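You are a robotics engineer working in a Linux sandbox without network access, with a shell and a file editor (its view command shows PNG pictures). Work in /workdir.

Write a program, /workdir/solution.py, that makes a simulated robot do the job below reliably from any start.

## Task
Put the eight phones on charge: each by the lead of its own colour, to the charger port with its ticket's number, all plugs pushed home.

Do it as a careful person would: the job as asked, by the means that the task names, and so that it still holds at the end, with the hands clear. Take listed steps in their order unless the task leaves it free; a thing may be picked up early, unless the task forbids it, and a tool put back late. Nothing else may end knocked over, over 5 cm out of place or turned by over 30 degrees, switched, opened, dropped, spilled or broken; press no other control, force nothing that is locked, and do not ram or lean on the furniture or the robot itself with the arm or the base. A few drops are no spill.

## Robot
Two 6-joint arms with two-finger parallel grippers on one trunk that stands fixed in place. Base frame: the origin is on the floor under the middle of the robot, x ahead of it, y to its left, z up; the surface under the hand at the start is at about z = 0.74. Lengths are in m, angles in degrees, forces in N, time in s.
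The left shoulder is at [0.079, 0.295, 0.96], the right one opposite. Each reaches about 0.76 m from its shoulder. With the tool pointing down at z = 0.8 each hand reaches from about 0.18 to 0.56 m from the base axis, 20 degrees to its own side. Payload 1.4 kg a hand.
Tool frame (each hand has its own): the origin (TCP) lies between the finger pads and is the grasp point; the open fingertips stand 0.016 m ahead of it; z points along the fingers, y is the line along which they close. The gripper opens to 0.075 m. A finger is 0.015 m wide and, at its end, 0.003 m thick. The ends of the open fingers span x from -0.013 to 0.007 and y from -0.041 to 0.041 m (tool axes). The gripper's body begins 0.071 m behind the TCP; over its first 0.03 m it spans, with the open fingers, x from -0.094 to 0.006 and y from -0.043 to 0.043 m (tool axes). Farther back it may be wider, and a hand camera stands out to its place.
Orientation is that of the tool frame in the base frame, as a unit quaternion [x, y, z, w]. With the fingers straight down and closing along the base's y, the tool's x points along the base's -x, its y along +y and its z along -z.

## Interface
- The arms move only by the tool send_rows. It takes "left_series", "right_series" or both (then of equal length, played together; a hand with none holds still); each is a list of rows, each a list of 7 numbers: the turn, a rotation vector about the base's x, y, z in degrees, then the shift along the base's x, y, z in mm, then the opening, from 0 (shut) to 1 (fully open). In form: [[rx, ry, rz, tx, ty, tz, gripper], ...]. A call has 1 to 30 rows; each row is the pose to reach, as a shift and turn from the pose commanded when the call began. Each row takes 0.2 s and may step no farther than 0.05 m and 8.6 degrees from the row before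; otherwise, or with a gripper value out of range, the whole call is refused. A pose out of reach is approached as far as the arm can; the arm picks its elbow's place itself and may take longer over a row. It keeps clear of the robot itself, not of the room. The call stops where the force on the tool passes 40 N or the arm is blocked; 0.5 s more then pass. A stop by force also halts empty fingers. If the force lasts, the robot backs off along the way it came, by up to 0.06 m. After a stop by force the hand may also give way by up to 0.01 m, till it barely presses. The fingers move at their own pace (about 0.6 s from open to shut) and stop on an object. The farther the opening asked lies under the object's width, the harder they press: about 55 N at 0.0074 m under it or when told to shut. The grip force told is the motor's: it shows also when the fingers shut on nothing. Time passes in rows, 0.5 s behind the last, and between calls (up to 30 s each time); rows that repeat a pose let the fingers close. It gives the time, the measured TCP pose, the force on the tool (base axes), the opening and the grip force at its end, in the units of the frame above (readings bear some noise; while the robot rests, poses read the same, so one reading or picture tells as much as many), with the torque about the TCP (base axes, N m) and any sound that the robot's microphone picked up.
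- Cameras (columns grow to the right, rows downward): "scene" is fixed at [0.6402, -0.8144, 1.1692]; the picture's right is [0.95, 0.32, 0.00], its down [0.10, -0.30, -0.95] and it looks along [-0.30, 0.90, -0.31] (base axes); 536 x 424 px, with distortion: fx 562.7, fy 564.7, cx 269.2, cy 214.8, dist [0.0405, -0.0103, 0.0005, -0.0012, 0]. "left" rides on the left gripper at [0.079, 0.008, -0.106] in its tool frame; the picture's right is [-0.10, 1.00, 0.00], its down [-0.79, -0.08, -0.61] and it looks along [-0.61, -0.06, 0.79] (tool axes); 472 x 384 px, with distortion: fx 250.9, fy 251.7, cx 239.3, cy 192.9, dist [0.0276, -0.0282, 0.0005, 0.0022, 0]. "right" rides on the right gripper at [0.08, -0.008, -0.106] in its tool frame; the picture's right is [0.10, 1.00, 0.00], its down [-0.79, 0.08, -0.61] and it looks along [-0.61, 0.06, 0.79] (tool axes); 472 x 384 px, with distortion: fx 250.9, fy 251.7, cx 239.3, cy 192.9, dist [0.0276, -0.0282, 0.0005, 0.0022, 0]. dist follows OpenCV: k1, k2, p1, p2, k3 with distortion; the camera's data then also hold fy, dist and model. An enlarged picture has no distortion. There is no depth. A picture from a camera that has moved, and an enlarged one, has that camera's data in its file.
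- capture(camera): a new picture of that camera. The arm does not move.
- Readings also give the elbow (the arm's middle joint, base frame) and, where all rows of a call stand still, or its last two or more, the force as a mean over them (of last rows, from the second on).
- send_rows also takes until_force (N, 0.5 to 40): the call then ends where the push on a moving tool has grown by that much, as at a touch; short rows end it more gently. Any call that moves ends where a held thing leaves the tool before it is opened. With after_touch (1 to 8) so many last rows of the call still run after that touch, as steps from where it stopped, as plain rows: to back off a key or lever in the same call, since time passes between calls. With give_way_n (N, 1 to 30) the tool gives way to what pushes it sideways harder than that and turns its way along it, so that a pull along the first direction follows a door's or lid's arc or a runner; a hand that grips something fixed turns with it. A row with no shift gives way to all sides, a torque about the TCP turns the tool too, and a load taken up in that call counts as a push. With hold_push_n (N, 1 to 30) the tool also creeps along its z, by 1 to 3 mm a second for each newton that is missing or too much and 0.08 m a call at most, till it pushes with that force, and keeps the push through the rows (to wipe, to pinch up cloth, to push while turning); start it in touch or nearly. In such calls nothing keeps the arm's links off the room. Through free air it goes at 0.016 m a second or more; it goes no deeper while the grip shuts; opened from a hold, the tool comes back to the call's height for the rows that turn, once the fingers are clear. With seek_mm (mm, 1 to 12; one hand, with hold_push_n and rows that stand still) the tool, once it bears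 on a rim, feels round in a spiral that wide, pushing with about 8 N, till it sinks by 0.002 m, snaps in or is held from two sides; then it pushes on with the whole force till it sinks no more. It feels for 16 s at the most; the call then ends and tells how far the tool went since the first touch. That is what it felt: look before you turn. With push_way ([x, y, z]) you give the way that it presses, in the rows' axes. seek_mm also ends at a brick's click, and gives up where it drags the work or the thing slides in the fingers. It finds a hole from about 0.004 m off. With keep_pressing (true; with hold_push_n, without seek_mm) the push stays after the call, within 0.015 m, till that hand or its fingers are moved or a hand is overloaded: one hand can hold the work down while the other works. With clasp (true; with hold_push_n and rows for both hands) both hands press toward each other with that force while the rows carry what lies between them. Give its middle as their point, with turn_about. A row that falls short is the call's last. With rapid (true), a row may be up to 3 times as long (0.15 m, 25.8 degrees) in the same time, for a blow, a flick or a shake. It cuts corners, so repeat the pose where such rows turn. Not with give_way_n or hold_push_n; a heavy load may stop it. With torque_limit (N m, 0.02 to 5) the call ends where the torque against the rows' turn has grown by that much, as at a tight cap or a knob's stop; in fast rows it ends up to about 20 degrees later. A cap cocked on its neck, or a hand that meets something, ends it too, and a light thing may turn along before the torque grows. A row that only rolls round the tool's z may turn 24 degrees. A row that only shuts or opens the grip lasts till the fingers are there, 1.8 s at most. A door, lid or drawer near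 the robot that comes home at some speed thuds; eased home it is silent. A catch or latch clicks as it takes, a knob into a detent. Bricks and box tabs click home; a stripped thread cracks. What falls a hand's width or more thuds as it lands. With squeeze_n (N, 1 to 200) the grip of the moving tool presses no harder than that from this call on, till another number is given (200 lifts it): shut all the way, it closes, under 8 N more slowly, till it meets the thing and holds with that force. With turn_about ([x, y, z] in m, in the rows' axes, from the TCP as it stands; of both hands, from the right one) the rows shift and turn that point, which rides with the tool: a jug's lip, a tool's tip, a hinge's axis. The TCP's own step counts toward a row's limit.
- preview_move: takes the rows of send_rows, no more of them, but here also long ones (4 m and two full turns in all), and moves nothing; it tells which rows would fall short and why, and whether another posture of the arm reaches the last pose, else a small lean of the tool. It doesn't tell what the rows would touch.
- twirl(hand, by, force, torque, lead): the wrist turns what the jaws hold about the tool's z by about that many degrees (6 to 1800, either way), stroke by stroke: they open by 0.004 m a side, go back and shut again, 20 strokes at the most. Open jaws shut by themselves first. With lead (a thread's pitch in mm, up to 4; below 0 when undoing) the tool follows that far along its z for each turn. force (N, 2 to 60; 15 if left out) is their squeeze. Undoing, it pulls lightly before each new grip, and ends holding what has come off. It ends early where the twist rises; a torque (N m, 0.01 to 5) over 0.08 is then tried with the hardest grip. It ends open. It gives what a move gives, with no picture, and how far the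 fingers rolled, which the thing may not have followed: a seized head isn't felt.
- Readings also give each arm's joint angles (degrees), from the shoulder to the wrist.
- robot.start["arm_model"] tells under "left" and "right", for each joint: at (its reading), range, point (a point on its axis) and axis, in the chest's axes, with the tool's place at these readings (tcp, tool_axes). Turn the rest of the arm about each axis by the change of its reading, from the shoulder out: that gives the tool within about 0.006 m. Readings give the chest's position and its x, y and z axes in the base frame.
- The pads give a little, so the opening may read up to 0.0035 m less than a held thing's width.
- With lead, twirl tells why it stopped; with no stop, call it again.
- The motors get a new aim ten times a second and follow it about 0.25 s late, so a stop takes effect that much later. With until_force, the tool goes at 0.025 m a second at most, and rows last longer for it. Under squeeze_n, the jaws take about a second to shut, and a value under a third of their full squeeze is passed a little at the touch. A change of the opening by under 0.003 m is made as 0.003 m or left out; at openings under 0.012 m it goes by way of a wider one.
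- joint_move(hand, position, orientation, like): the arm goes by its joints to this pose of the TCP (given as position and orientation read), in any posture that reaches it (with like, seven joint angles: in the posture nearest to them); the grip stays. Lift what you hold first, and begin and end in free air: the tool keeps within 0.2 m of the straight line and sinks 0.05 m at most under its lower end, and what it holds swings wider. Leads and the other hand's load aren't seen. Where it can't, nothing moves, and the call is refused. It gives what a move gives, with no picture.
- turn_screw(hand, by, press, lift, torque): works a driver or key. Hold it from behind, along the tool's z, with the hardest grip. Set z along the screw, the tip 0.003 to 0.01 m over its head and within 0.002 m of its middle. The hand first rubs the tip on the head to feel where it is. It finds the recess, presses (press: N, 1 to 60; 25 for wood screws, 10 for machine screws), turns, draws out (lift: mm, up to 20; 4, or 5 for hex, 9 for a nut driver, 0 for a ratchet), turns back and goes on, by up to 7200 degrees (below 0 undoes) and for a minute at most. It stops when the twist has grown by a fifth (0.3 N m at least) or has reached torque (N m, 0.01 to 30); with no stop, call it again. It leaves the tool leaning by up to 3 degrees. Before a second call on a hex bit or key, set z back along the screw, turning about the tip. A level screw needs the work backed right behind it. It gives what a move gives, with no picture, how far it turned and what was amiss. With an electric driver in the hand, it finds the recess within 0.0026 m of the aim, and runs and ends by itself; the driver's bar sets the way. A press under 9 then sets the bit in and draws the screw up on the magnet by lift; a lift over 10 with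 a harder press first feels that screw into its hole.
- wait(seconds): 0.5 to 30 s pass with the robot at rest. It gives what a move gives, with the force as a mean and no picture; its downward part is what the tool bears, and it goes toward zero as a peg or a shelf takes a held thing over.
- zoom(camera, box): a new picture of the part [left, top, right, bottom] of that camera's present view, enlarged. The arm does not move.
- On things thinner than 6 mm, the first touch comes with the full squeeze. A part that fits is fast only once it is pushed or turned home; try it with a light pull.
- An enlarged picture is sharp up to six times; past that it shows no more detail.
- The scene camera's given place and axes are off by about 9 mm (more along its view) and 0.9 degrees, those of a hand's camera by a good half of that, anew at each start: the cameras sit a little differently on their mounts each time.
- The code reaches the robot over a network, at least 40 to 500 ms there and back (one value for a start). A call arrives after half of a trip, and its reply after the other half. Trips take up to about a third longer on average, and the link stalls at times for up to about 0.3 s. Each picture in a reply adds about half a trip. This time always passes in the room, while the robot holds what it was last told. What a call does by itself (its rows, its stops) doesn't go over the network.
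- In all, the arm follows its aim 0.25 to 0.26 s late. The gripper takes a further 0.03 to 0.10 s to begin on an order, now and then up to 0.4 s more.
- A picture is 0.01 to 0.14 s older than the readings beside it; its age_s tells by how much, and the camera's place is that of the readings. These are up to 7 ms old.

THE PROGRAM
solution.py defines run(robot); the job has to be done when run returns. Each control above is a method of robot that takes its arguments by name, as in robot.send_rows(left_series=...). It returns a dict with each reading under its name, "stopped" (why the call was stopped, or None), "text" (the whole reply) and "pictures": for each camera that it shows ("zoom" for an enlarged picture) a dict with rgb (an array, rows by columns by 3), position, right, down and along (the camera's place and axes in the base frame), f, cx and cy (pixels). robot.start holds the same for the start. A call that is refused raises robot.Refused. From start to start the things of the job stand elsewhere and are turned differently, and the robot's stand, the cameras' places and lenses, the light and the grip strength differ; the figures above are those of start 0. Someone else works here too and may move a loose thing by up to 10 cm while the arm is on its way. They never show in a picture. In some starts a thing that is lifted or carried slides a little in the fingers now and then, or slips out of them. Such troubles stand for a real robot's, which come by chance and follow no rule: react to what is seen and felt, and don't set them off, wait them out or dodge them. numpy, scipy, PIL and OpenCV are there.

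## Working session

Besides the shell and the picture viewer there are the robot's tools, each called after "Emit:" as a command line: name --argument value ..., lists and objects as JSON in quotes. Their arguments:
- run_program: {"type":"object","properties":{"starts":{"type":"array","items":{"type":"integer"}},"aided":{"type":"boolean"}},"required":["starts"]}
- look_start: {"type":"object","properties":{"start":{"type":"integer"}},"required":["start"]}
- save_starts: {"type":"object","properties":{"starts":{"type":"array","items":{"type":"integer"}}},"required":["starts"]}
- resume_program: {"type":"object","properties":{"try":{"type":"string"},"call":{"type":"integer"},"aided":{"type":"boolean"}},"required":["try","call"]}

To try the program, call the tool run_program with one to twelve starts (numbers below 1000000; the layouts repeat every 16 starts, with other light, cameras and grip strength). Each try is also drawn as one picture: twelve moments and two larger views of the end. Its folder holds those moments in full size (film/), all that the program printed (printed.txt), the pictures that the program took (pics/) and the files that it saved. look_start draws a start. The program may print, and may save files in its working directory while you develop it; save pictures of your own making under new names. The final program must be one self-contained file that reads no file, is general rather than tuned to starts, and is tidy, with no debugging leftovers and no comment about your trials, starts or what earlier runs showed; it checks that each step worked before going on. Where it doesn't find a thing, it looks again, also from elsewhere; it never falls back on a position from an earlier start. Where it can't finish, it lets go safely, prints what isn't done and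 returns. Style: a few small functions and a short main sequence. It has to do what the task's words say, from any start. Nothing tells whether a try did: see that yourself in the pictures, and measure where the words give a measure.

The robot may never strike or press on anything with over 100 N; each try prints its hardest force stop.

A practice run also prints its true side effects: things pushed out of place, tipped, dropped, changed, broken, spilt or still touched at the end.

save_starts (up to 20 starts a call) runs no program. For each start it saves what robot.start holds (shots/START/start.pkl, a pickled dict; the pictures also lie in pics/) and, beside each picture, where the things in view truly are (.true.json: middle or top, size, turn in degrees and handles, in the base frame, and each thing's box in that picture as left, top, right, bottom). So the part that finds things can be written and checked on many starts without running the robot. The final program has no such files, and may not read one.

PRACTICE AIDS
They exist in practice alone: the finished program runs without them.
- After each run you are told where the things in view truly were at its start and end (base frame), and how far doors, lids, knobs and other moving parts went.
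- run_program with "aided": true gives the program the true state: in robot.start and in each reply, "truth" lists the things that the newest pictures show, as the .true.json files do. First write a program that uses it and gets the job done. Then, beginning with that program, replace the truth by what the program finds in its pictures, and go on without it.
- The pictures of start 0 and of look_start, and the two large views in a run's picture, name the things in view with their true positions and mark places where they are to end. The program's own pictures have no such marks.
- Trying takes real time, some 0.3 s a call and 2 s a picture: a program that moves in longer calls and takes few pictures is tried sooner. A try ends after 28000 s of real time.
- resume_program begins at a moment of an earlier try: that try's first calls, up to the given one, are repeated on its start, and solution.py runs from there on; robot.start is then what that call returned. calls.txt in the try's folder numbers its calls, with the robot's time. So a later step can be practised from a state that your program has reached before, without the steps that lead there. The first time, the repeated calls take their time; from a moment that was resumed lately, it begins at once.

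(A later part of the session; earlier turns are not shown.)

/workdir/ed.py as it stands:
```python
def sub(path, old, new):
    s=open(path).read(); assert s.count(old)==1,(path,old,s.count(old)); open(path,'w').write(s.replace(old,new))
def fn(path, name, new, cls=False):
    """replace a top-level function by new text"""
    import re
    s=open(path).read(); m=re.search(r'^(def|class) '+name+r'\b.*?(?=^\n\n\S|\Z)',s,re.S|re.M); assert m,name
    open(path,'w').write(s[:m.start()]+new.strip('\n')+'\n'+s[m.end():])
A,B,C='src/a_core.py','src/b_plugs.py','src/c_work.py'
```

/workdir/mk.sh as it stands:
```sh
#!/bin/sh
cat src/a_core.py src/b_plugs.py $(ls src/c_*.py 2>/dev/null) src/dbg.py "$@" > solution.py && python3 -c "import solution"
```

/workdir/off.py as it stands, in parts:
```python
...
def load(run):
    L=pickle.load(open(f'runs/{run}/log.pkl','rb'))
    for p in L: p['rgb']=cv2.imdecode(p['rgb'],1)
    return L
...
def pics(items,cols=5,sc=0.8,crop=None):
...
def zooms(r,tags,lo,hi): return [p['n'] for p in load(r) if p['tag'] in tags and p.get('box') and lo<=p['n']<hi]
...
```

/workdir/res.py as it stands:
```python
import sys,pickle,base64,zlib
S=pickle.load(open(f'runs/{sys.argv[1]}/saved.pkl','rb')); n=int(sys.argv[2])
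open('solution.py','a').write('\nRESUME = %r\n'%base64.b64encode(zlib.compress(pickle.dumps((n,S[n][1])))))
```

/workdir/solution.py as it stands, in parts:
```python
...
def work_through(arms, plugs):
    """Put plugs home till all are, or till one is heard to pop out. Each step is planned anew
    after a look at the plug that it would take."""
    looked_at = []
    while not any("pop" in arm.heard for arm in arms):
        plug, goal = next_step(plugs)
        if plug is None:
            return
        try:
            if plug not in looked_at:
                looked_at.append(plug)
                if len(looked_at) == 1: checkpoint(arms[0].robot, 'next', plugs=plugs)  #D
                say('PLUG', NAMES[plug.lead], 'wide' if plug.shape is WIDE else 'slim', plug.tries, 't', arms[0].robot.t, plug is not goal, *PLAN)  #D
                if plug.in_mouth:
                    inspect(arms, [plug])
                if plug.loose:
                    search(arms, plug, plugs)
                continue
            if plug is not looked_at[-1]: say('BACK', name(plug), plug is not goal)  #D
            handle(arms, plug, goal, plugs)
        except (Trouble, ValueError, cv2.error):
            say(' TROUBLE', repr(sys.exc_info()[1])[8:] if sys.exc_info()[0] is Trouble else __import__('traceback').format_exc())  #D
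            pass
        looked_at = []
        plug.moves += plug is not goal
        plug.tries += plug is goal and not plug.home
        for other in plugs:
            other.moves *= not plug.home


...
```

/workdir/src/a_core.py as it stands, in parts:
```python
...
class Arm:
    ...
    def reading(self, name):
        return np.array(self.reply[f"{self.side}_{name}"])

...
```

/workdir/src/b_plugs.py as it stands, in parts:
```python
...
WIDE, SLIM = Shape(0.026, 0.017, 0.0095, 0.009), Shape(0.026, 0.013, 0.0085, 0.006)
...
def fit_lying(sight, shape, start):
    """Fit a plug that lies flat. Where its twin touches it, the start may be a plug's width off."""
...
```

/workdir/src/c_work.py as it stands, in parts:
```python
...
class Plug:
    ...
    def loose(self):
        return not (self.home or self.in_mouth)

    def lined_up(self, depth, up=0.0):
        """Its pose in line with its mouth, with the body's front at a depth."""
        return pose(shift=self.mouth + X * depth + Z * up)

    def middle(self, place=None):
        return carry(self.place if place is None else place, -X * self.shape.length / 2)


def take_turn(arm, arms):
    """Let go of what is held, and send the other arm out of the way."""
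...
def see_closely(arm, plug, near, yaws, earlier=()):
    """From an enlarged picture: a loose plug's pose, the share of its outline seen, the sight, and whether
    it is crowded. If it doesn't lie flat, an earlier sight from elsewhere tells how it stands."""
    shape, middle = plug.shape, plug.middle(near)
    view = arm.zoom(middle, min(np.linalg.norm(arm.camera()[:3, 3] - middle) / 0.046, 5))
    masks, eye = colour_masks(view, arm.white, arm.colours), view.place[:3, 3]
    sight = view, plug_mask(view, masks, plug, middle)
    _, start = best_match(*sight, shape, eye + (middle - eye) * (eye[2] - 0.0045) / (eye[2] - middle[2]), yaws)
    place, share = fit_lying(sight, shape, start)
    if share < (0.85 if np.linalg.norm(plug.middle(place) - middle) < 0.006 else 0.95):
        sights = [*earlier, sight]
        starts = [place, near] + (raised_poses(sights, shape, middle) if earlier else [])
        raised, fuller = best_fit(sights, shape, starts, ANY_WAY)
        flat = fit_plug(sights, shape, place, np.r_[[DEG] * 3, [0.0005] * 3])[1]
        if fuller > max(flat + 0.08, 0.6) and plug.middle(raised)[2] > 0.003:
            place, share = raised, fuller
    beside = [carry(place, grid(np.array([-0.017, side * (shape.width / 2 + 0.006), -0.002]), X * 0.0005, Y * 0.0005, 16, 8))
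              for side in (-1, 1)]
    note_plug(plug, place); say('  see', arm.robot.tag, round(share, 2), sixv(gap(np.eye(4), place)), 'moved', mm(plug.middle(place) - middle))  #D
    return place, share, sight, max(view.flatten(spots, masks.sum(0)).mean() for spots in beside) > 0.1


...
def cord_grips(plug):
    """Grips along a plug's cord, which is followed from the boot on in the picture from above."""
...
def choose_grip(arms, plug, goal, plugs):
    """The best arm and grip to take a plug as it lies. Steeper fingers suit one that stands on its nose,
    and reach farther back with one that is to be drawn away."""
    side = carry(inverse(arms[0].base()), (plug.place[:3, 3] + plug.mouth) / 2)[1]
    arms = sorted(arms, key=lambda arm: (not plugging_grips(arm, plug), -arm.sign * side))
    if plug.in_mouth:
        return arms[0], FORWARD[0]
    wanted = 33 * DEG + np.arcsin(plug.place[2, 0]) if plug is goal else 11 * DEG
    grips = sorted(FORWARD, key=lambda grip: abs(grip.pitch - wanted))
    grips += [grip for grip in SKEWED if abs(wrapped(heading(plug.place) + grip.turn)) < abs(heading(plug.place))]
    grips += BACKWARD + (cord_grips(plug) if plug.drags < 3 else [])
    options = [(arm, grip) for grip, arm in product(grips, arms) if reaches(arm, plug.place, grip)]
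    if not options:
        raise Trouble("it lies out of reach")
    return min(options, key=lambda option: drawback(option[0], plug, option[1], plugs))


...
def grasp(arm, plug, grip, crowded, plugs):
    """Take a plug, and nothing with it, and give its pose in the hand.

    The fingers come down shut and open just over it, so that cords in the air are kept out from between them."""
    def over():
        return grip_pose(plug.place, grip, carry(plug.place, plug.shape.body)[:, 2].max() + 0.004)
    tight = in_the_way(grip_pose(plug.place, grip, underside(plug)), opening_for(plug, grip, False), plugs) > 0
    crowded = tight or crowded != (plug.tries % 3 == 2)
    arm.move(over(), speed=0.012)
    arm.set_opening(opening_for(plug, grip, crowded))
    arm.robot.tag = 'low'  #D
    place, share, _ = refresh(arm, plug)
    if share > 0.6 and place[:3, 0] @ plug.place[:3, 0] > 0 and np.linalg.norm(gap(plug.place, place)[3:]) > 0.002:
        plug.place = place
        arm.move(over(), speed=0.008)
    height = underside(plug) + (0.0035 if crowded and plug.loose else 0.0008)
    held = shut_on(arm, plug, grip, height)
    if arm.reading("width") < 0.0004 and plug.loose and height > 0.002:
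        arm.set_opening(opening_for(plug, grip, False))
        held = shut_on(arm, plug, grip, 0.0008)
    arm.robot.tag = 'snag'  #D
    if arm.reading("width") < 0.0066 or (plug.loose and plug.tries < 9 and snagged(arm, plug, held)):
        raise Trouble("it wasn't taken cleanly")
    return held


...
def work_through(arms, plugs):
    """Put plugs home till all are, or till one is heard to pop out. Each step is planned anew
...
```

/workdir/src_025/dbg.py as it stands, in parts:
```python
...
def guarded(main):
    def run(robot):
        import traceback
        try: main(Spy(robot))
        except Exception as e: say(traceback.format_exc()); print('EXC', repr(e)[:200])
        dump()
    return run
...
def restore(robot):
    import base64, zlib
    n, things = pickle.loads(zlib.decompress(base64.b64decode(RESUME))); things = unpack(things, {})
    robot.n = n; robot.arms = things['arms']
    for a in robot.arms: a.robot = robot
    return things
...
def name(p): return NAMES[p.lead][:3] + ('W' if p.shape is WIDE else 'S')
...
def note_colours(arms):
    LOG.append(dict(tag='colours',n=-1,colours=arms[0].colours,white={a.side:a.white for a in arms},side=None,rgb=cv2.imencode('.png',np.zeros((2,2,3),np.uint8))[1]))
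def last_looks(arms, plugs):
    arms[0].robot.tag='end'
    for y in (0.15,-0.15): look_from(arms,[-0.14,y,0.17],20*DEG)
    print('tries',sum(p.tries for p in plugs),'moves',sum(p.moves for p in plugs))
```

```bash
cd /workdir; cat off.py; head -120 runs/026_start111/notes.txt | cut -c1-170
```

```text
import pickle,sys,numpy as np,cv2
exec(open('src/a_core.py').read()); exec(open('src/b_plugs.py').read()); exec(open('src/c_work.py').read()); exec(open('src/dbg.py').read())
class R: pass
def load(run):
    L=pickle.load(open(f'runs/{run}/log.pkl','rb'))
    for p in L: p['rgb']=cv2.imdecode(p['rgb'],1)
    return L
def fake(s):
    r=R(); r.start=pickle.load(open(f'shots/{s%16}/start.pkl','rb')); return r
def pnp(v):
    for reach,kinds in ((0.015,['label']),(0.005,MARKS),(0.002,MARKS),(0.002,MARKS)):
        m=[(p,find_mark(v,k,p,reach)) for k in kinds for p in MARKS[k]]
        m=[(p,x) for p,x in m if x is not None]
        if len(m)<2: continue
        P,U=map(np.array,zip(*m)); T0=v.place
        s,c=refine(np.zeros(6),np.diag([.05,.05,.05,.02,.02,.02])**2,lambda s:(v.project(P,T0@pose(s[:3],s[3:]))-U).ravel()/0.2)
        v.place=T0@pose(s[:3],s[3:])
    return (P,U,c) if len(m)>=2 else None
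def colours_of(L):
    c=[p for p in L if p['tag']=='colours'][0]; return c['colours'],c['white']
def draw(im,v,shape,P,col=(0,255,255),sc=1):
    for part in (shape.body,shape.boot):
        h=cv2.convexHull(np.round(((v.project(carry(P,part))+.5)*sc-.5)*16).astype(np.int32)); cv2.polylines(im,[h],True,col,1,cv2.LINE_AA,4)
def bgr(p,sc=1): return cv2.resize(p['rgb'][...,::-1].copy(),None,fx=sc,fy=sc,interpolation=cv2.INTER_CUBIC)
def sheet(ims,cols,out='v/a.png'):
    H=max(i.shape[0] for i in ims);W=max(i.shape[1] for i in ims)
    ims=[cv2.copyMakeBorder(i,0,H-i.shape[0],0,W-i.shape[1],0) for i in ims]
    while len(ims)%cols: ims.append(ims[0]*0)
    cv2.imwrite(out,np.vstack([np.hstack(ims[i:i+cols]) for i in range(0,len(ims),cols)]))
def show(run,tags,cols=4,crop=None,sc=1,sel=slice(None)):
    ims=[]
    for p in load(run):
        if p['tag'] in tags and ('lead' in p or p['side']=='scene'):
            im=bgr(p)
            if 'lead' in p: draw(im,View(p,p['place']),WIDE if p['wide'] else SLIM,p['plug']); im=im[::-1,::-1].copy()
            if crop: im=im[crop[1]:crop[3],crop[0]:crop[2]].copy()
            if sc!=1: im=cv2.resize(im,None,fx=sc,fy=sc,interpolation=cv2.INTER_AREA if sc<1 else cv2.INTER_CUBIC)
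            cv2.putText(im,f"{p['n']} {p['tag']}",(3,12),0,.45,(0,255,255)); ims.append(im)
    sheet(ims[sel],cols)
def tables(runs,sel=slice(None),tag='table',cols=4,sc=1,crop=(0,130,472,384),only=None):
    ims=[]
    for r in runs:
        P=[p for p in load(r) if p['tag']==tag and 'n' in p and (only is None or only(p))][sel]
        for p in P:
            im=bgr(p,sc)
            if 'lead' in p: draw(im,View(p,p['place']),WIDE if p['wide'] else SLIM,p['plug'],(255,255,0),sc)
            im=im[::-1,::-1][int(crop[1]*sc):int(crop[3]*sc),int(crop[0]*sc):int(crop[2]*sc)].copy()
            cv2.putText(im,f"{r[:3]}/{r[9:]} {p['n']} {NAMES[p['lead']] if 'lead' in p else ''}",(3,12),0,.45,(0,255,255)); ims.append(im)
    sheet(ims,cols)
def pics(items,cols=5,sc=0.8,crop=None):
    ims=[];cache={}
    for r,ns in items:
        L=cache.setdefault(r,load(r))
        for p in L:
            if p.get('n') in ns:
                im=bgr(p,sc)
                if 'lead' in p: draw(im,View(p,p['place']),WIDE if p['wide'] else SLIM,p['plug'],(255,255,0),sc)
                if p['side']!='scene': im=im[::-1,::-1].copy()
                if crop: im=im[int(crop[1]*sc):int(crop[3]*sc),int(crop[0]*sc):int(crop[2]*sc)].copy()
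                cv2.putText(im,f"{r[:3]}/{r[9:]} {p['n']} {p['tag']}",(3,12),0,.45,(0,255,255)); ims.append(im)
    sheet(ims,cols)
def zooms(r,tags,lo,hi): return [p['n'] for p in load(r) if p['tag'] in tags and p.get('box') and lo<=p['n']<hi]
def topdown(r,lo=0,hi=9999,cols=4,step=1,half=230,ns=None,sc=1):
    ims=[];last=-99
    for p in load(r):
        if p['tag'] in('table','over','end') and not p.get('box') and lo<=p['n']<hi and (p['n']>last+6 or p['tag']!='table') and (ns is None or p['n'] in ns):
            last=p['n']; v=View(p,p['place']); g=grid(np.array([-0.085,v.place[1,3],0.003]),-Y*0.001/sc,-X*0.001/sc,int(half*sc),int(110*sc))
            im=v.flatten(g)[...,::-1]; im=(im*min(255/np.percentile(im,99),2)).clip(0,255).astype(np.uint8).copy()
            cv2.putText(im,f"{r[9:]} {p['n']} y{v.place[1,3]*1000:.0f}",(3,im.shape[0]-5),0,.45,(0,255,255)); ims.append(im)
    sheet(ims[::step],cols)
def tabs(r,lo=0,hi=9999,cols=4,sc=0.75,step=1,tags=('table','over','end')):
    ns=[p['n'] for p in load(r) if p['tag'] in tags and (p.get('box') or p['tag']=='end') and lo<=p['n']<hi][::step]
    pics([(r,ns)],cols=cols,sc=sc)
== checkpoint 484 next
PLUG white slim 0 t 0 False whiS 1.0
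 search 0.42 [77.6, -54.3, -54.3] [-35.6, -126.5, 6.5]
  see check 0.49 [75.9, -57.4, -57.6] [-35.0, -127.2, 6.5] moved [1.5, -0.4, 0.0]
 search 0.39 [0.0, 0.0, 110.0] [-61.4, -35.0, 4.2]
  see check 0.37 [-0.1, 0.0, 104.0] [-64.4, -30.3, 4.2] moved [-4.3, 4.3, -0.0]
 search 0.41 [0.0, 0.0, -80.0] [-35.7, -126.5, 4.2]
  see check 0.48 [0.2, -0.3, -75.2] [-27.3, -126.6, 4.3] moved [7.4, -0.3, 0.0]
 search 0.41 [0.0, 0.0, 110.0] [-58.4, -30.5, 4.2]
  see check 0.38 [-0.0, 0.0, 104.8] [-60.3, -34.1, 4.2] moved [-3.0, -3.9, -0.0]
 search 0.39 [0.0, 0.0, -80.0] [-39.7, -121.8, 4.2]
  see check 0.42 [-0.0, -0.0, -73.6] [-30.9, -120.9, 4.3] moved [7.4, 0.6, 0.0]
 search 0.42 [0.0, 0.0, 110.0] [-61.4, -35.6, 4.2]
  see check 0.34 [-0.3, 0.1, 103.9] [-64.1, -33.6, 4.2] moved [-4.0, 1.5, -0.0]
 search 0.41 [73.7, -61.9, -61.9] [-45.7, -104.6, 6.5]
  see check 0.36 [-0.2, -0.4, -80.9] [-37.1, -117.4, 4.3] moved [8.9, -12.8, -2.2]
 search 0.39 [-0.0, -0.0, -140.0] [-63.0, -30.1, 4.2]
  see check 0.32 [-0.5, 0.2, 102.6] [-54.9, -24.0, 4.2] moved [1.0, -15.0, 0.0]
 search 0.49 [77.6, -54.3, -54.3] [-40.6, -129.7, 6.5]
  see check 0.42 [76.2, -56.6, -57.1] [-40.6, -129.1, 6.5] moved [0.7, 0.8, 0.0]
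 search 0.42 [64.3, 76.6, 76.6] [-62.3, -35.7, 6.5]
  see check 0.38 [73.6, -62.4, -62.3] [-60.0, -64.9, 6.5] moved [-2.1, -3.6, -0.0]
 search 0.4 [-0.0, -0.0, -130.0] [-69.4, -22.4, 4.2]
  see check 0.14 [-0.0, -0.1, 97.7] [-62.1, -5.1, 4.3] moved [0.7, -5.5, 0.0]
 search 0.38 [0.0, 0.0, -80.0] [-38.7, -114.6, 4.2]
  see check 0.38 [-0.0, -0.0, -70.8] [-29.4, -112.8, 4.3] moved [7.4, 1.3, 0.0]
  see rack 0.99 [-42.9, -23.6, -14.4] [38.2, 58.5, 65.8] moved [0.0, 0.0, 0.0]
 grip left 0 46 69 room 6.5
  down [0.0, 0.2, -0.1] [-1.1, -0.7, 0.7] -0.5
  width 0.0 41.8
 TROUBLE 'its cord was missed')
== checkpoint 538 next
PLUG blue slim 1 t 772.3 False bluS 1.2
 search 0.89 [0.0, 0.0, -60.0] [-92.5, 206.1, 4.2]
  see check 0.99 [-0.1, 0.4, -62.7] [-92.8, 205.2, 4.2] moved [0.2, -0.6, -0.0]
 grip left 30 0 2 room 32.9
  see hover 1.0 [0.0, 0.1, -63.0] [-93.0, 204.6, 4.3] moved [-0.1, -0.6, 0.0]
  see low 0.98 [-1.1, -0.6, -63.1] [-93.1, 203.5, 4.5] moved [-0.1, -1.1, 0.0]
  down [-0.1, -0.0, 0.2] [-1.0, 1.1, 0.5] 0.8
  width 0.0117 54.8
  snag 0
  held 0.85 [0.6, -0.2, -0.3] [-1.4, 2.0, 0.2] tip [-18.3, 0.2, -3.7]
  held 0.82 [0.6, 0.6, -0.4] [-2.8, -0.3, 0.2] tip [-17.9, 0.2, -3.8]
  near [0.4, -0.2, -0.2] [-17.4, -1.4, -0.3]
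  near [-0.1, 0.1, 0.1] [-8.9, 0.1, -0.2]
  push 0 [-7.4, 0.4, -0.1] [-2.7, 1.4, 0.0] False
  push 2 [-6.9, -0.0, 0.3] [-3.0, 0.9, -2.0] False
  push 5 [-4.8, 1.5, -0.1] [-3.3, -0.5, 0.8] False
  push 9 [-3.2, 1.5, 1.3] [-5.4, -0.1, -1.5] False
  push 13 [-1.9, 1.5, 1.3] [-9.2, -0.0, -3.0] False
  push 17 [0.6, 1.5, 2.0] [-13.5, -0.1, 0.2] False
  push 20 [4.5, 2.2, 2.1] [-10.7, -0.8, -5.4] True
== checkpoint 570 next
PLUG white slim 1 t 816.0 False whiS 1.4
 search 0.39 [77.6, -54.3, -54.3] [-37.6, -126.6, 6.5]
  see check 0.5 [76.4, -57.1, -57.3] [-35.7, -129.0, 6.5] moved [2.7, -2.1, -0.0]
 search 0.39 [0.0, 0.0, 110.0] [-64.4, -26.1, 4.2]
  see check 0.38 [0.1, 0.0, 103.0] [-63.6, -36.9, 4.3] moved [-0.7, -11.2, -0.0]
 search 0.41 [0.0, 0.0, -80.0] [-36.7, -129.3, 4.2]
  see check 0.46 [0.0, 0.1, -74.0] [-28.2, -129.4, 4.2] moved [7.2, -0.4, 0.0]
 search 0.41 [0.0, 0.0, 110.0] [-59.4, -34.2, 4.2]
  see check 0.38 [-0.1, 0.0, 104.3] [-61.1, -36.9, 4.2] moved [-2.9, -3.0, 0.0]
 search 0.4 [77.6, -54.3, -54.3] [-36.6, -122.6, 6.5]
  see check 0.37 [-0.0, -0.0, -72.0] [-31.6, -123.0, 4.3] moved [5.4, -0.2, -2.2]
 search 0.39 [0.0, 0.0, 110.0] [-62.4, -29.1, 4.2]
  see check 0.44 [-0.1, 0.1, 103.3] [-63.4, -31.8, 4.2] moved [-2.4, -3.1, -0.0]
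 search 0.39 [-0.0, -0.0, -140.0] [-65.0, -31.2, 4.2]
  see check 0.35 [-0.5, 0.3, 105.9] [-56.9, -24.7, 4.2] moved [1.6, -14.4, 0.0]
 search 0.42 [0.0, 0.0, 110.0] [-68.4, -33.6, 4.2]
  see check 0.32 [-0.1, -0.3, -80.4] [-51.8, -66.2, 4.3] moved [10.0, -7.5, 0.0]
 search 0.39 [-0.0, -0.0, -130.0] [-70.4, -24.8, 4.2]
  see check 0.29 [-0.0, -0.0, -133.8] [-68.5, -26.6, 4.3] moved [2.5, -2.4, 0.0]
 search 0.49 [0.0, 0.0, -10.0] [-115.2, -397.1, 4.2]
  see check 0.39 [-0.1, 0.0, -0.4] [-115.7, -395.5, 4.3] moved [-0.7, -0.6, 0.0]
  see rack 0.58 [85.0, 32.2, 5.4] [28.8, 90.8, 44.0] moved [0.0, 0.0, 0.0]
 grip left 0 -33 0 room 1.2
  see hover 0.19 [-0.1, 0.1, 35.6] [35.9, 76.8, 4.2] moved [7.9, -16.4, -43.6]
 TROUBLE 'it has moved')
== checkpoint 617 next
PLUG white slim 2 t 876.0 False whiS 1.7
 search 0.39 [0.0, 0.0, 110.0] [-63.4, -34.6, 4.2]
  see check 0.35 [-0.1, 0.0, 103.9] [-65.2, -32.8, 4.2] moved [-3.1, 1.4, -0.0]
 search 0.42 [0.0, 0.0, 110.0] [-58.4, -36.5, 4.2]
  see check 0.37 [-0.1, 0.0, 104.1] [-60.6, -38.0, 4.2] moved [-3.4, -1.9, -0.0]
 search 0.41 [0.0, 0.0, -70.0] [-31.6, -127.9, 4.2]
  see check 0.42 [0.0, 0.3, -73.3] [-27.6, -131.8, 4.2] moved [4.7, -3.6, 0.0]
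 search 0.38 [-0.0, -0.0, -140.0] [-64.0, -19.1, 4.2]
  see check 0.25 [-0.0, 0.0, -136.1] [-60.0, -25.7, 4.3] moved [3.4, -5.9, 0.0]
 search 0.4 [0.0, 0.0, 110.0] [-62.4, -29.5, 4.2]
  see check 0.39 [-0.0, 0.0, 103.4] [-63.3, -32.9, 4.2] moved [-2.3, -3.8, -0.0]
 search 0.39 [0.0, 0.0, -80.0] [-40.7, -125.6, 4.2]
  see check 0.46 [77.0, -56.4, -56.4] [-34.2, -123.8, 6.5] moved [4.9, 1.4, 2.3]
 search 0.41 [73.7, -61.9, -61.9] [-59.7, -64.1, 6.5]
  see check 0.4 [64.9, 74.6, 75.0] [-64.1, -44.0, 6.4] moved [-0.3, -5.5, 0.0]
 search 0.39 [0.0, 0.0, -70.0] [-33.6, -117.6, 4.2]
  see check 0.37 [0.1, 0.1, -71.6] [-29.9, -117.6, 4.2] moved [4.0, 0.1, 0.0]
  see rack 0.54 [85.4, 32.0, 3.2] [26.1, 89.3, 44.4] moved [0.0, 0.0, 0.0]
 grip left 30 0 2 room 3.0
  see hover 0.41 [-0.4, -0.2, 15.1] [67.3, 100.9, 4.2] moved [40.0, 13.0, -44.3]
 grip left 0 0 0 room 5.2
  see hover 0.32 [-0.0, -0.1, -7.9] [51.9, 80.2, 4.3] moved [-15.8, -15.5, 0.1]
 TROUBLE 'it has moved')
== checkpoint 667 next
PLUG purple wide 1 t 943.6 False purW 1.9
 search 0.89 [0.0, 0.0, 10.0] [-72.2, -200.2, 4.8]
  see check 0.99 [-0.7, -0.4, 13.3] [-71.9, -199.7, 4.8] moved [0.5, -0.2, 0.0]
 grip right 30 0 2 room 54.4
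  see hover 1.0 [0.1, -0.2, 13.4] [-71.9, -199.3, 4.8] moved [0.0, 0.4, 0.0]
  see low 1.0 [0.2, 0.6, 13.5] [-72.1, -199.3, 4.6] moved [-0.2, -0.0, -0.0]
  down [-0.3, 0.2, -0.0] [-1.0, -0.5, -0.1] 0.8
  width 0.0157 55.5
  snag 0
  held 0.97 [-0.1, 1.9, -0.4] [-1.0, -0.3, 0.6] tip [-18.4, -0.1, -4.4]
  held 0.98 [-0.0, 1.3, -0.1] [-0.8, 0.1, 0.6] tip [-18.7, -0.1, -4.2]
  near [0.4, -0.2, 0.3] [-21.8, 1.6, 0.1]
  near [-0.1, 0.0, -0.3] [-11.6, 0.2, -1.2]
  push 0 [-10.3, -0.5, -0.6] [-1.1, -0.2, -1.1] False
  push 2 [-8.1, -0.8, 0.5] [-1.5, 0.3, -2.0] False
  push 5 [-6.3, -1.6, 1.1] [-4.0, -0.4, -3.8] False
  push 9 [-3.8, -1.6, 1.2] [-8.5, -0.2, -2.2] False
```

```bash
cd /workdir; cat > t16.py <<'E'
exec(open('off.py').read())
r='026_start111'
L=load(r)
print([(p['n'],p['tag']) for p in L if 520<p['n']<540 or 606<p['n']<618])
ns=zooms(r,('rack',),484,620)+[p['n'] for p in L if p['tag'] in('cord','hover') and (530<p['n']<538 or 610<p['n']<617)]
pics([(r,ns)],cols=4,sc=0.9)
E
python3 t16.py
```

```text
[(521, 'table'), (522, 'check'), (525, 'rack'), (526, 'rack'), (528, 'rack'), (529, 'rack'), (531, 'rack'), (532, 'rack'), (536, 'cord'), (607, 'rack'), (608, 'rack'), (610, 'rack'), (611, 'rack'), (613, 'rack'), (614, 'rack'), (616, 'hover'), (617, 'hover')]
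```

View /workdir/v/a.png

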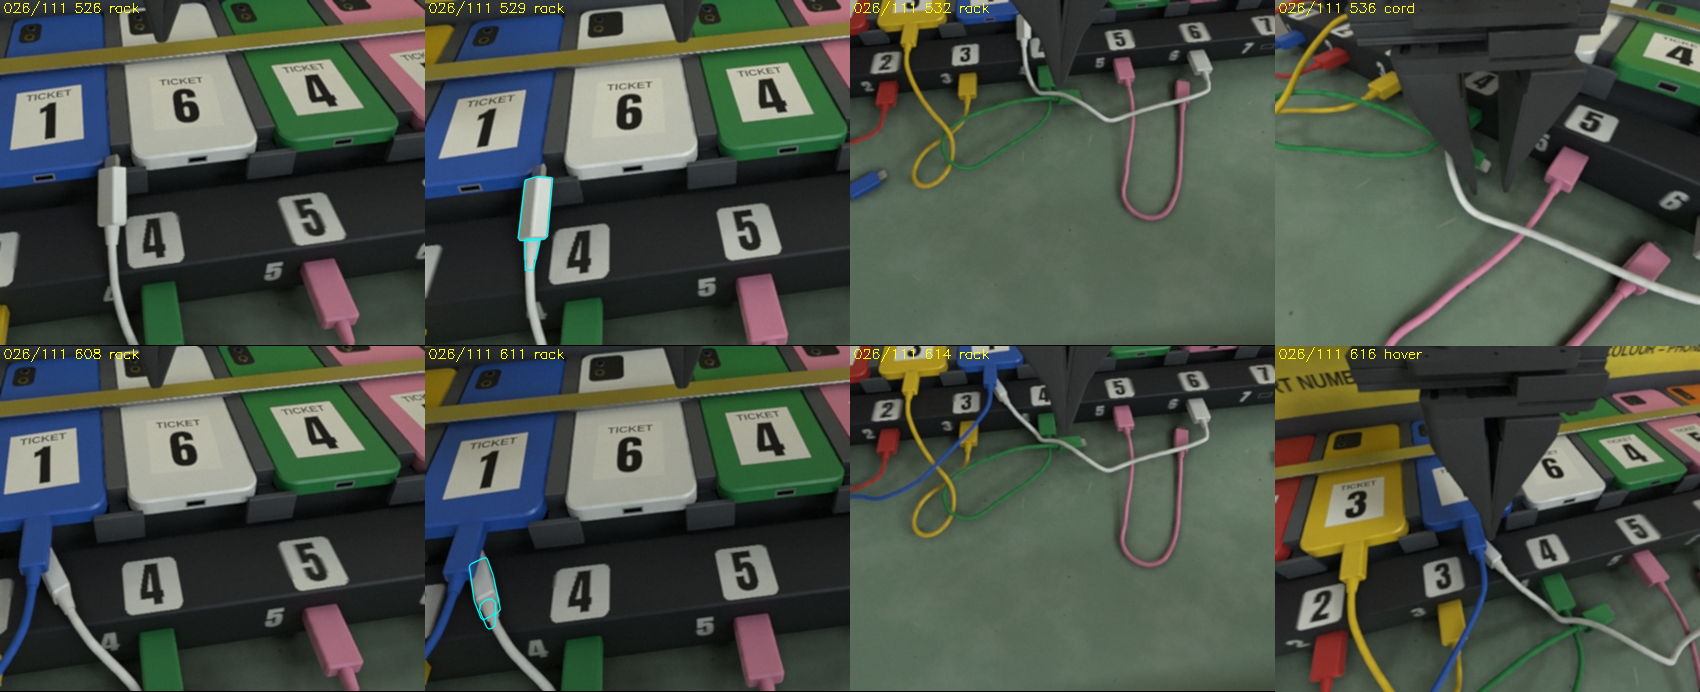

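```bash
cd /workdir; for r in $(ls runs | grep -E '^02[3-5]_'); do [ -f runs/$r/notes.txt ] || continue; echo -n "$r calls $(wc -l < runs/$r/calls.txt) : "; python3 summ.py -f $r | grep -oE "G0/-?[0-9]+/[0-9]+r[0-9]+ (dn\S+ )?w[0-9.]+" | sed -E 's/G0\///; s/ dn\S+//' | tr '\n' ';'; echo; done; diff src_025/c_work.py src/c_work.py | grep -A12 -n "drawback\|loops" | head -50
```

```text
023_start64 calls 670 : 6/30r11 w4.3;-3/62r10 w1.0;-9/30r9 w3.6;
023_start65 calls 830 : 3/38r11 w1.3;3/62r14 w1.7;-3/94r20 w1.3;-6/30r11 w3.6;20/52r5 w1.7;-3/46r3 w1.7;6/86r12 w1.3;
023_start83 calls 707 : -52/45r10 w1.6;-9/84r4 w1.1;-3/62r12 w1.6;0/30r23 w3.8;0/54r1 w1.4;-6/30r9 w3.8;
023_start87 calls 699 : -3/30r11 w3.9;-6/54r4 w1.5;6/30r8 w1.5;
023_start88 calls 684 : 6/30r12 w3.4;-6/30r14 w3.4;-6/86r13 w1.1;
023_start89 calls 901 : -3/30r15 w4.0;-29/52r4 w1.7;-3/62r9 w1.3;0/54r8 w1.7;9/30r38 w3.6;
024_start80 calls  : 6/30r12 w4.3;-3/70r10 w1.5;-3/30r6 w1.1;
024_start81 calls 852 : -6/78r14 w1.9;-3/30r15 w1.4;3/38r10 w1.2;26/91r12 w1.2;-6/78r3 w1.2;26/52r5 w1.4;0/86r10 w1.2;0/78r9 w1.9;-3/70r5 w2.2;
024_start82 calls 671 : -14/30r15 w3.3;-3/70r9 w1.1;-6/38r15 w1.1;-6/70r11 w1.1;
024_start84 calls  : -11/30r15 w3.7;-3/62r8 w1.0;-3/70r12 w1.4;34/29r29 w1.7;
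024_start85 calls  : -6/46r10 w1.1;-3/30r11 w3.6;-3/46r16 w1.1;-3/30r8 w1.8;0/62r8 w1.4;3/54r0 w1.4;0/46r4 w1.4;
024_start86 calls 662 : 0/30r15 w4.1;-9/86r13 w1.4;-3/30r10 w3.5;
024_start90 calls 663 : 9/30r14 w4.0;0/62r8 w1.4;0/38r7 w1.4;-6/78r10 w1.4;
024_start91 calls  : 6/38r12 w1.7;-3/70r9 w1.4;-3/86r9 w1.7;
024_start92 calls  : -3/54r14 w1.7;6/30r4 w3.6;3/46r4 w1.7;
024_start93 calls  : -6/38r10 w1.5;-3/78r9 w1.5;-9/62r9 w1.8;-3/78r15 w1.2;-3/86r11 w1.2;-9/86r8 w1.5;3/78r14 w1.2;0/30r14 w3.9;
024_start94 calls  : 0/30r14 w3.6;3/54r15 w1.6;0/78r4 w0.8;-11/93r12 w1.2;
024_start95 calls  : 9/30r13 w3.3;11/53r8 w1.5;
025_start100 calls 944 : 0/38r10 w1.3;0/30r35 w3.6;0/70r10 w1.6;-3/70r9 w1.3;17/30r29 w1.0;-17/77r14 w1.3;0/30r49 w3.9;0/70r11 w1.6;-3/30r72 w3.4;-3/30r74 w3.6;-3/30r61 w1.6;-3/30r64 w3.4;
025_start101 calls 711 : -3/46r11 w1.1;-3/46r10 w0.7;0/54r9 w1.5;0/54r8 w1.5;3/70r13 w0.7;
025_start107 calls 643 : 9/30r15 w0.7;-3/78r10 w1.3;-3/78r7 w1.3;
025_start108 calls 684 : -6/38r6 w1.4;-3/62r14 w1.7;-14/30r5 w1.2;3/62r15 w0.9;-17/77r8 w0.9;-6/30r6 w3.8;
025_start109 calls 723 : -6/38r10 w1.2;0/78r10 w1.0;-6/62r9 w1.7;-14/77r14 w1.3;-3/86r12 w1.3;-11/85r12 w1.3;-9/78r14 w1.3;
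025_start111 calls 1344 : 0/54r15 w1.4;9/30r13 w4.3;-9/30r15 w3.5;-52/106r10 w0.0;-6/62r10 w0.0;6/30r10 w1.3;29/106r10 w0.0;0/70r10 w1.4;37/42r1 w0.0;11/62r13 w0.0;
63:>     loops = [other for other in seated if not other.twin.loose]
64-378c405
65-<         lacking = max(0.023 - room(plug, ahead, seated)[0], 0) + max(0.012 - room(plug, pads, plugs)[0], 0)
66----
67:>         lacking = max(0.023 - room(plug, ahead, loops)[0], 0) + max(0.012 - room(plug, pads, plugs)[0], 0)
68-380,381c407,409
69-<     hemmed = plug.drags < 2 and room(plug, plug.middle(), seated)[0] < 0.016
70-<     return blocked + 0.4 * max(hemmed, min(plug.misses, 2)) + 0.1 * (grip._replace(turn=0.0) not in plugging_grips(arm, plug) or grip in BACKWARD)
71----
72:>     hemmed = sum(room(plug, plug.middle(), others)[0] < 0.016 for others in (seated, loops) if plug.drags < 2)
73->     awkward = grip._replace(turn=0.0) not in plugging_grips(arm, plug)
74->     return blocked + 0.4 * max(hemmed, min(plug.misses, 2)) + 0.1 * (awkward or grip in BACKWARD)
75-461c489
76-<     foreign = np.linalg.norm(tint - np.clip(tint @ own / (own @ own), 0, 1.5)[..., None] * own, axis=2) > 0.3
77----
78->     foreign = np.linalg.norm(tint - np.clip(tint @ own / (own @ own), 0, 2.5)[..., None] * own, axis=2) > 0.3bash: runs/024_start80/calls.txt: No such file or directory
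bash: runs/024_start84/calls.txt: No such file or directory
bash: runs/024_start85/calls.txt: No such file or directory
bash: runs/024_start91/calls.txt: No such file or directory
bash: runs/024_start92/calls.txt: No such file or directory
bash: runs/024_start93/calls.txt: No such file or directory
bash: runs/024_start94/calls.txt: No such file or directory
bash: runs/024_start95/calls.txt: No such file or directory
```

```bash
cd /workdir; cat > e1.py <<'E'
from ed import *
sub(C,'''        return not (self.home or self.in_mouth)

''','''        return not (self.home or self.in_mouth)

    @property
    def on_table(self):
        return self.loose and self.middle()[2] < 0.03

''')
sub(C,'''(cord_grips(plug) if plug.drags < 3 else [])''','''(cord_grips(plug) if plug.on_table and plug.drags < 3 else [])''')
sub(C,'''if arm.reading("width") < 0.0004 and plug.loose and height > 0.002:''','''if arm.reading("width") < 0.0004 and plug.on_table and height > 0.002:''')
sub(C,'''    place, share = fit_lying(sight, shape, start)
''','''    place, share = fit_lying(sight, shape, start)
    share *= plug.middle(place)[0] < 0.005  # It can't lie inside the charger.
''')
E
python3 e1.py; cat > src/x9.py <<'E'
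def resumed(robot):
    S=restore(robot); arms,plugs=S['arms'],S['plugs']; note_colours(arms)
    real=next_step; count=[0]
    def limited(plugs):
        w=[p for p in plugs if p.lead==3 and p.shape is SLIM][0]
        return (None,None) if w.home or w.tries>=4 else (w,w)
    globals()['next_step']=limited
    work_through(arms,plugs); print('not done:',[name(p) for p in plugs if not p.home]); last_looks(arms,plugs); take_turn(None,arms)
run=guarded(resumed)
E
./mk.sh src/x9.py && python3 res.py 025_start111 484 && timeout 500 python3 t11.py 025_start101 2>&1 | tail -12 | cut -c1-160
```

```text
025_start101 390greS 21/0/2 r21.8 | 615pinS 21/0/2 r46.6!
```

Emit:
resume_program --try "025_start111" --call 484

```text
start 111: the program ran to its end; ended at 858 s after 108 calls; force stops 0; side effects: none; picture: runs/027_start111/film.png
truly, at the start (base frame, m): red charging lead middle [0.295, 0.248, 0.742]; red wide plug middle [0.364, 0.302, 0.745], turned -65.0 degrees; red slim plug middle [0.38, 0.265, 0.744], turned -65.0 degrees; yellow charging lead middle [0.338, 0.114, 0.742]; yellow wide plug middle [0.419, 0.145, 0.745], turned -83.0 degrees; yellow slim plug middle [0.423, 0.105, 0.744], turned -83.0 degrees; blue charging lead middle [0.233, 0.354, 0.742]; blue wide plug middle [0.312, 0.391, 0.745], turned -78.0 degrees; blue slim plug middle [0.319, 0.351, 0.744], turned -78.0 degrees; white charging lead middle [0.299, -0.052, 0.742]; white wide plug middle [0.384, -0.033, 0.745], turned -90.0 degrees; white slim plug middle [0.382, -0.073, 0.744], turned -90.0 degrees; green charging lead middle [0.232, 0.15, 0.743]; green wide plug middle [0.316, 0.16, 0.745], turned -97.0 degrees; green slim plug middle [0.315, 0.119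, 0.745], turned -99.0 degrees; pink charging lead middle [0.339, 0.013, 0.742]
truly, at the end (base frame, m): red charging lead middle [0.405, 0.342, 0.781]; red wide plug middle [0.454, 0.294, 0.76], turned -90.0 degrees; red slim plug middle [0.497, 0.348, 0.798], turned -90.0 degrees; yellow charging lead middle [0.402, 0.229, 0.775]; yellow wide plug middle [0.454, 0.212, 0.76], turned -90.0 degrees; yellow slim plug middle [0.497, 0.266, 0.797], turned -90.0 degrees; blue charging lead middle [0.356, 0.394, 0.746]; blue wide plug middle [0.454, 0.376, 0.76], turned -91.0 degrees; blue slim plug middle [0.367, 0.307, 0.744], turned -153.0 degrees; white charging lead middle [0.37, 0.061, 0.753]; white wide plug middle [0.455, -0.034, 0.76], turned -90.0 degrees; white slim plug middle [0.395, 0.16, 0.75], turned -81.0 degrees; green charging lead middle [0.369, 0.164, 0.757]; green wide plug middle [0.454, 0.13, 0.761], turned -90.0 degrees; green slim plug middle [0.351, 0.091, 0.744], turned -10.0 degrees; pink charging lead middle [0.363, 0.042, 0.747]
not done: ['bluS', 'greS', 'pinS', 'whiS', 'purW', 'purS', 'oraS']
tries 7 moves 0
```

```bash
cd /workdir; python3 summ.py -f 027_start111 | sed -E 's/(S[.0-9]+ C[.0-9~^-]+ )+/../' | cut -c1-260; cat > t16.py <<'E'
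exec(open('off.py').read())
r='027_start111'
L=load(r)
ns=[p['n'] for p in L if p['tag'] in('hover','low','snag','shut','cord','end') and (p.get('box') or p['tag'] in('cord','end'))]
pics([(r,ns)],cols=5,sc=0.7)
E
python3 t16.py
```

```text
## 027_start111Traceback (most recent call last):
  File "/workdir/summ.py", line 17, in <module>
    if len(w)>6: nm=(f'{nm}>{w[7]}' if w[6]=='True' else nm)+(f':{w[8]}' if float(w[8])>0.15 else '')
                                                                                  ~^^^
IndexError: list index out of range
```

View /workdir/v/a.png

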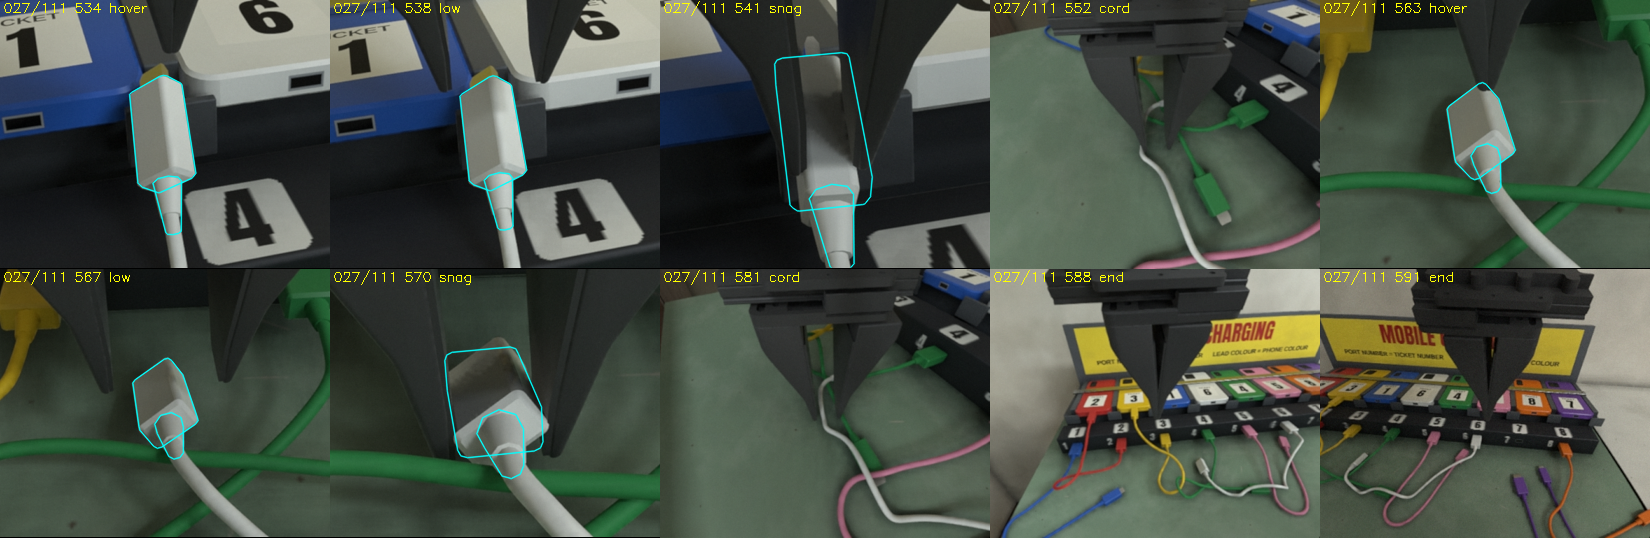

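```bash
cd /workdir; grep -v "search\|see check" runs/027_start111/notes.txt | cut -c1-150 | tail -32; grep -h "width" runs/02[3-5]_*/notes.txt | awk '{w=$2*1000; if (w>6) printf "%.0f\n", w}' | sort -n | uniq -c | tr '\n' ';'
```

```text
== checkpoint 484 next
PLUG white slim 0 t 0 False
  see rack 0.98 [-43.0, -24.0, -14.9] [38.4, 58.5, 65.6] moved [0.0, 0.0, 0.0]
 grip left 30 0 2 room 6.8
  see hover 0.98 [-41.8, -24.8, -14.9] [38.6, 58.6, 65.3] moved [0.3, 0.1, -0.5]
  see low 0.98 [-42.1, -25.0, -15.1] [38.6, 58.6, 65.2] moved [0.1, 0.0, -0.1]
  down [0.3, 0.3, -0.2] [-1.9, 0.7, -0.2] 56.1
  width 0.0074 55.1
  snag 0
 putdown [0.0, 0.0, 15.0] [-47.4, 93.4, 4.2] 1
== checkpoint 542 next
PLUG white slim 1 t 778.2 False
 grip left 0 60 51 room 13.7
  down [0.2, 0.3, -0.0] [-1.5, 0.3, 4.1] -0.5
  width 0.0 42.0
 TROUBLE 'its cord was missed')
== checkpoint 554 next
PLUG white slim 2 t 796.1 False
 grip left 12 0 4 room 14.3
  see hover 0.92 [-34.5, 18.0, 10.3] [-39.1, 87.0, 7.2] moved [-1.9, 0.5, 3.1]
  see low 0.96 [-32.6, 18.5, 10.0] [-38.7, 86.8, 6.6] moved [0.5, -0.1, -0.5]
  down [0.1, -0.0, 0.1] [0.1, 0.0, 0.2] 5.7
  width 0.0141 54.8
  snag 0
 putdown [0.0, 0.0, 15.0] [-107.4, 63.4, 4.2] 0
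== checkpoint 571 next
PLUG white slim 3 t 821.6 False
 grip left 0 66 45 room 10.1
  down [-0.4, 0.2, 0.2] [0.4, -0.5, 3.7] -0.5
  width 0.0022 55.1
 putdown [0.0, 0.0, 3.6] [-57.0, 80.8, 4.2] 0
    209 12;      1 15;    215 16;
```

```bash
cd /workdir; cp -r src src_027; cat > final.py <<'E'
text = ''.join(open(f'src/{n}.py').read() for n in ('a_core', 'b_plugs', 'c_work'))
text = ''.join(l for l in text.splitlines(True) if not l.rstrip().endswith('#D'))
def sub(old, new):
    global text
    assert text.count(old) == 1, old
    text = text.replace(old, new)
sub('''        try:
            if plug not in looked_at:''', '''        with suppress(Trouble, ValueError, cv2.error):
            if plug not in looked_at:''')
sub('''        except (Trouble, ValueError, cv2.error):
            pass
''', '')
open('solution.py', 'w').write(text.rstrip() + '\n')
E
python3 final.py; python3 -c "import solution"; python3 -m pyflakes solution.py 2>&1 | head; wc -l solution.py; grep -nE "say\(|\.tag|note_plug|PLAN|NAMES|checkpoint|open\(|pickle|truth" solution.py; awk 'length>130' solution.py | wc -l; awk 'length>130{print NR": "length}' solution.py | tr '\n' ' '; tail -75 solution.py
python3 - <<'E'
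import ast,builtins
t=ast.parse(open('/workdir/solution.py').read())
defs=set()
for n in t.body:
    if isinstance(n,(ast.FunctionDef,ast.ClassDef)): defs.add(n.name)
    elif isinstance(n,ast.Assign):
        for x in n.targets:
            for y in ast.walk(x):
                if isinstance(y,ast.Name): defs.add(y.id)
    elif isinstance(n,(ast.Import,ast.ImportFrom)):
        for a in n.names: defs.add(a.asname or a.name)
loads={n.id for n in ast.walk(t) if isinstance(n,ast.Name) and isinstance(n.ctx,ast.Load)}
stores={n.id for n in ast.walk(t) if isinstance(n,ast.Name) and isinstance(n.ctx,ast.Store)}|{n.arg for n in ast.walk(t) if isinstance(n,ast.arg)}|{n.name for n in ast.walk(t) if isinstance(n,(ast.FunctionDef,ast.ExceptHandler))}
print('unused',defs-loads); print('undefined',loads-defs-stores-set(dir(builtins)))
for f in ast.walk(t):
    if isinstance(f,ast.FunctionDef):
        s={n.id for n in ast.walk(f) if isinstance(n,ast.Name) and isinstance(n.ctx,ast.Store)}|{a.arg for a in f.args.args}
        l={n.id for n in ast.walk(f) if isinstance(n,ast.Name) and isinstance(n.ctx,ast.Load)}
        if s-l-{'_','self'}: print(f.name,s-l-{'_','self'})
attrs={n.attr for n in ast.walk(t) if isinstance(n,ast.Attribute) and isinstance(n.ctx,ast.Load)}
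print('attrs', {n.attr for n in ast.walk(t) if isinstance(n,ast.Attribute) and isinstance(n.ctx,ast.Store)}-attrs, {f.name for c in t.body if isinstance(c,ast.ClassDef) for f in c.body if isinstance(f,ast.FunctionDef)}-attrs)
E
```

```text
python3.13: No module named pyflakes
1463 solution.py
4
504: 144 613: 131 939: 132 1259: 142     """Take a plug and put it home. If it isn't to go in, or won't as it is held, lay it down anew."""
    arm, grip, crowded = approach(arms, plug, goal, plugs)
    plug.drags, plug.misses = (plug.drags + 1, 0) if by_cord(grip) else (0, plug.misses + 1)
    if by_cord(grip):
        grasp_cord(arm, plug, grip)
        put_down(arm, arms, plug, grip, goal, plugs)
        return
    held = grasp(arm, plug, grip, crowded, plugs)
    plug.misses = 0
    if grip in SKEWED:
        plug.place, grip = arm.true_pose() @ held, grip._replace(turn=0.0)
    try:
        if (plug is goal and holds(arm, plug.shape.width) and fits(plug, held) and (plug.tries % 4 < 3 or grip == FORWARD[0])
                and arm.solve(plug.lined_up(0.005) @ inverse(held)) is not None):
            insert(arm, plug, held)
    finally:
        if plug.loose and arm.reading("width") > 0.005:
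            put_down(arm, arms, plug, grip, goal, plugs)


def work_through(arms, plugs):
    """Put plugs home till all are, or till one is heard to pop out. Each step is planned anew
    after a look at the plug that it would take."""
    looked_at = []
    while not any("pop" in arm.heard for arm in arms):
        plug, goal = next_step(plugs)
        if plug is None:
            return
        with suppress(Trouble, ValueError, cv2.error):
            if plug not in looked_at:
                looked_at.append(plug)
                if plug.in_mouth:
                    inspect(arms, [plug])
                if plug.loose:
                    search(arms, plug, plugs)
                continue
            handle(arms, plug, goal, plugs)
        looked_at = []
        plug.moves += plug is not goal
        plug.tries += plug is goal and not plug.home
        for other in plugs:
            other.moves *= not plug.home


def retry(step, *arguments):
    """Do a step, and begin it anew if it doesn't work."""
    for _ in range(2):
        with suppress(Trouble):
            return step(*arguments)
    return step(*arguments)


def charge_all(arms, plugs):
    """Put all plugs home, look them over, and redo any that aren't."""
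    for _ in range(12):
        work_through(arms, plugs)
        for arm in arms:
            arm.heard.clear()
        retry(inspect, arms, [plug for plug in plugs if not plug.loose])
        if next_step(plugs)[0] is None:
            return


def run(robot):
    arms = [Arm(robot, side) for side in ("left", "right")]
    try:
        plugs = retry(get_ready, arms)
        charge_all(arms, plugs)
        for plug in plugs:
            if not plug.home:
                print(f"Not done: {plug} isn't home.")
    except Trouble as trouble:
        print(f"Not done: the work had to stop ({trouble}).")
    with suppress(Trouble):
        retry(take_turn, None, arms)
unused {'run'}
undefined set()
digit_shape {'parts'}
attrs set() {'__str__', '__init__'}
```

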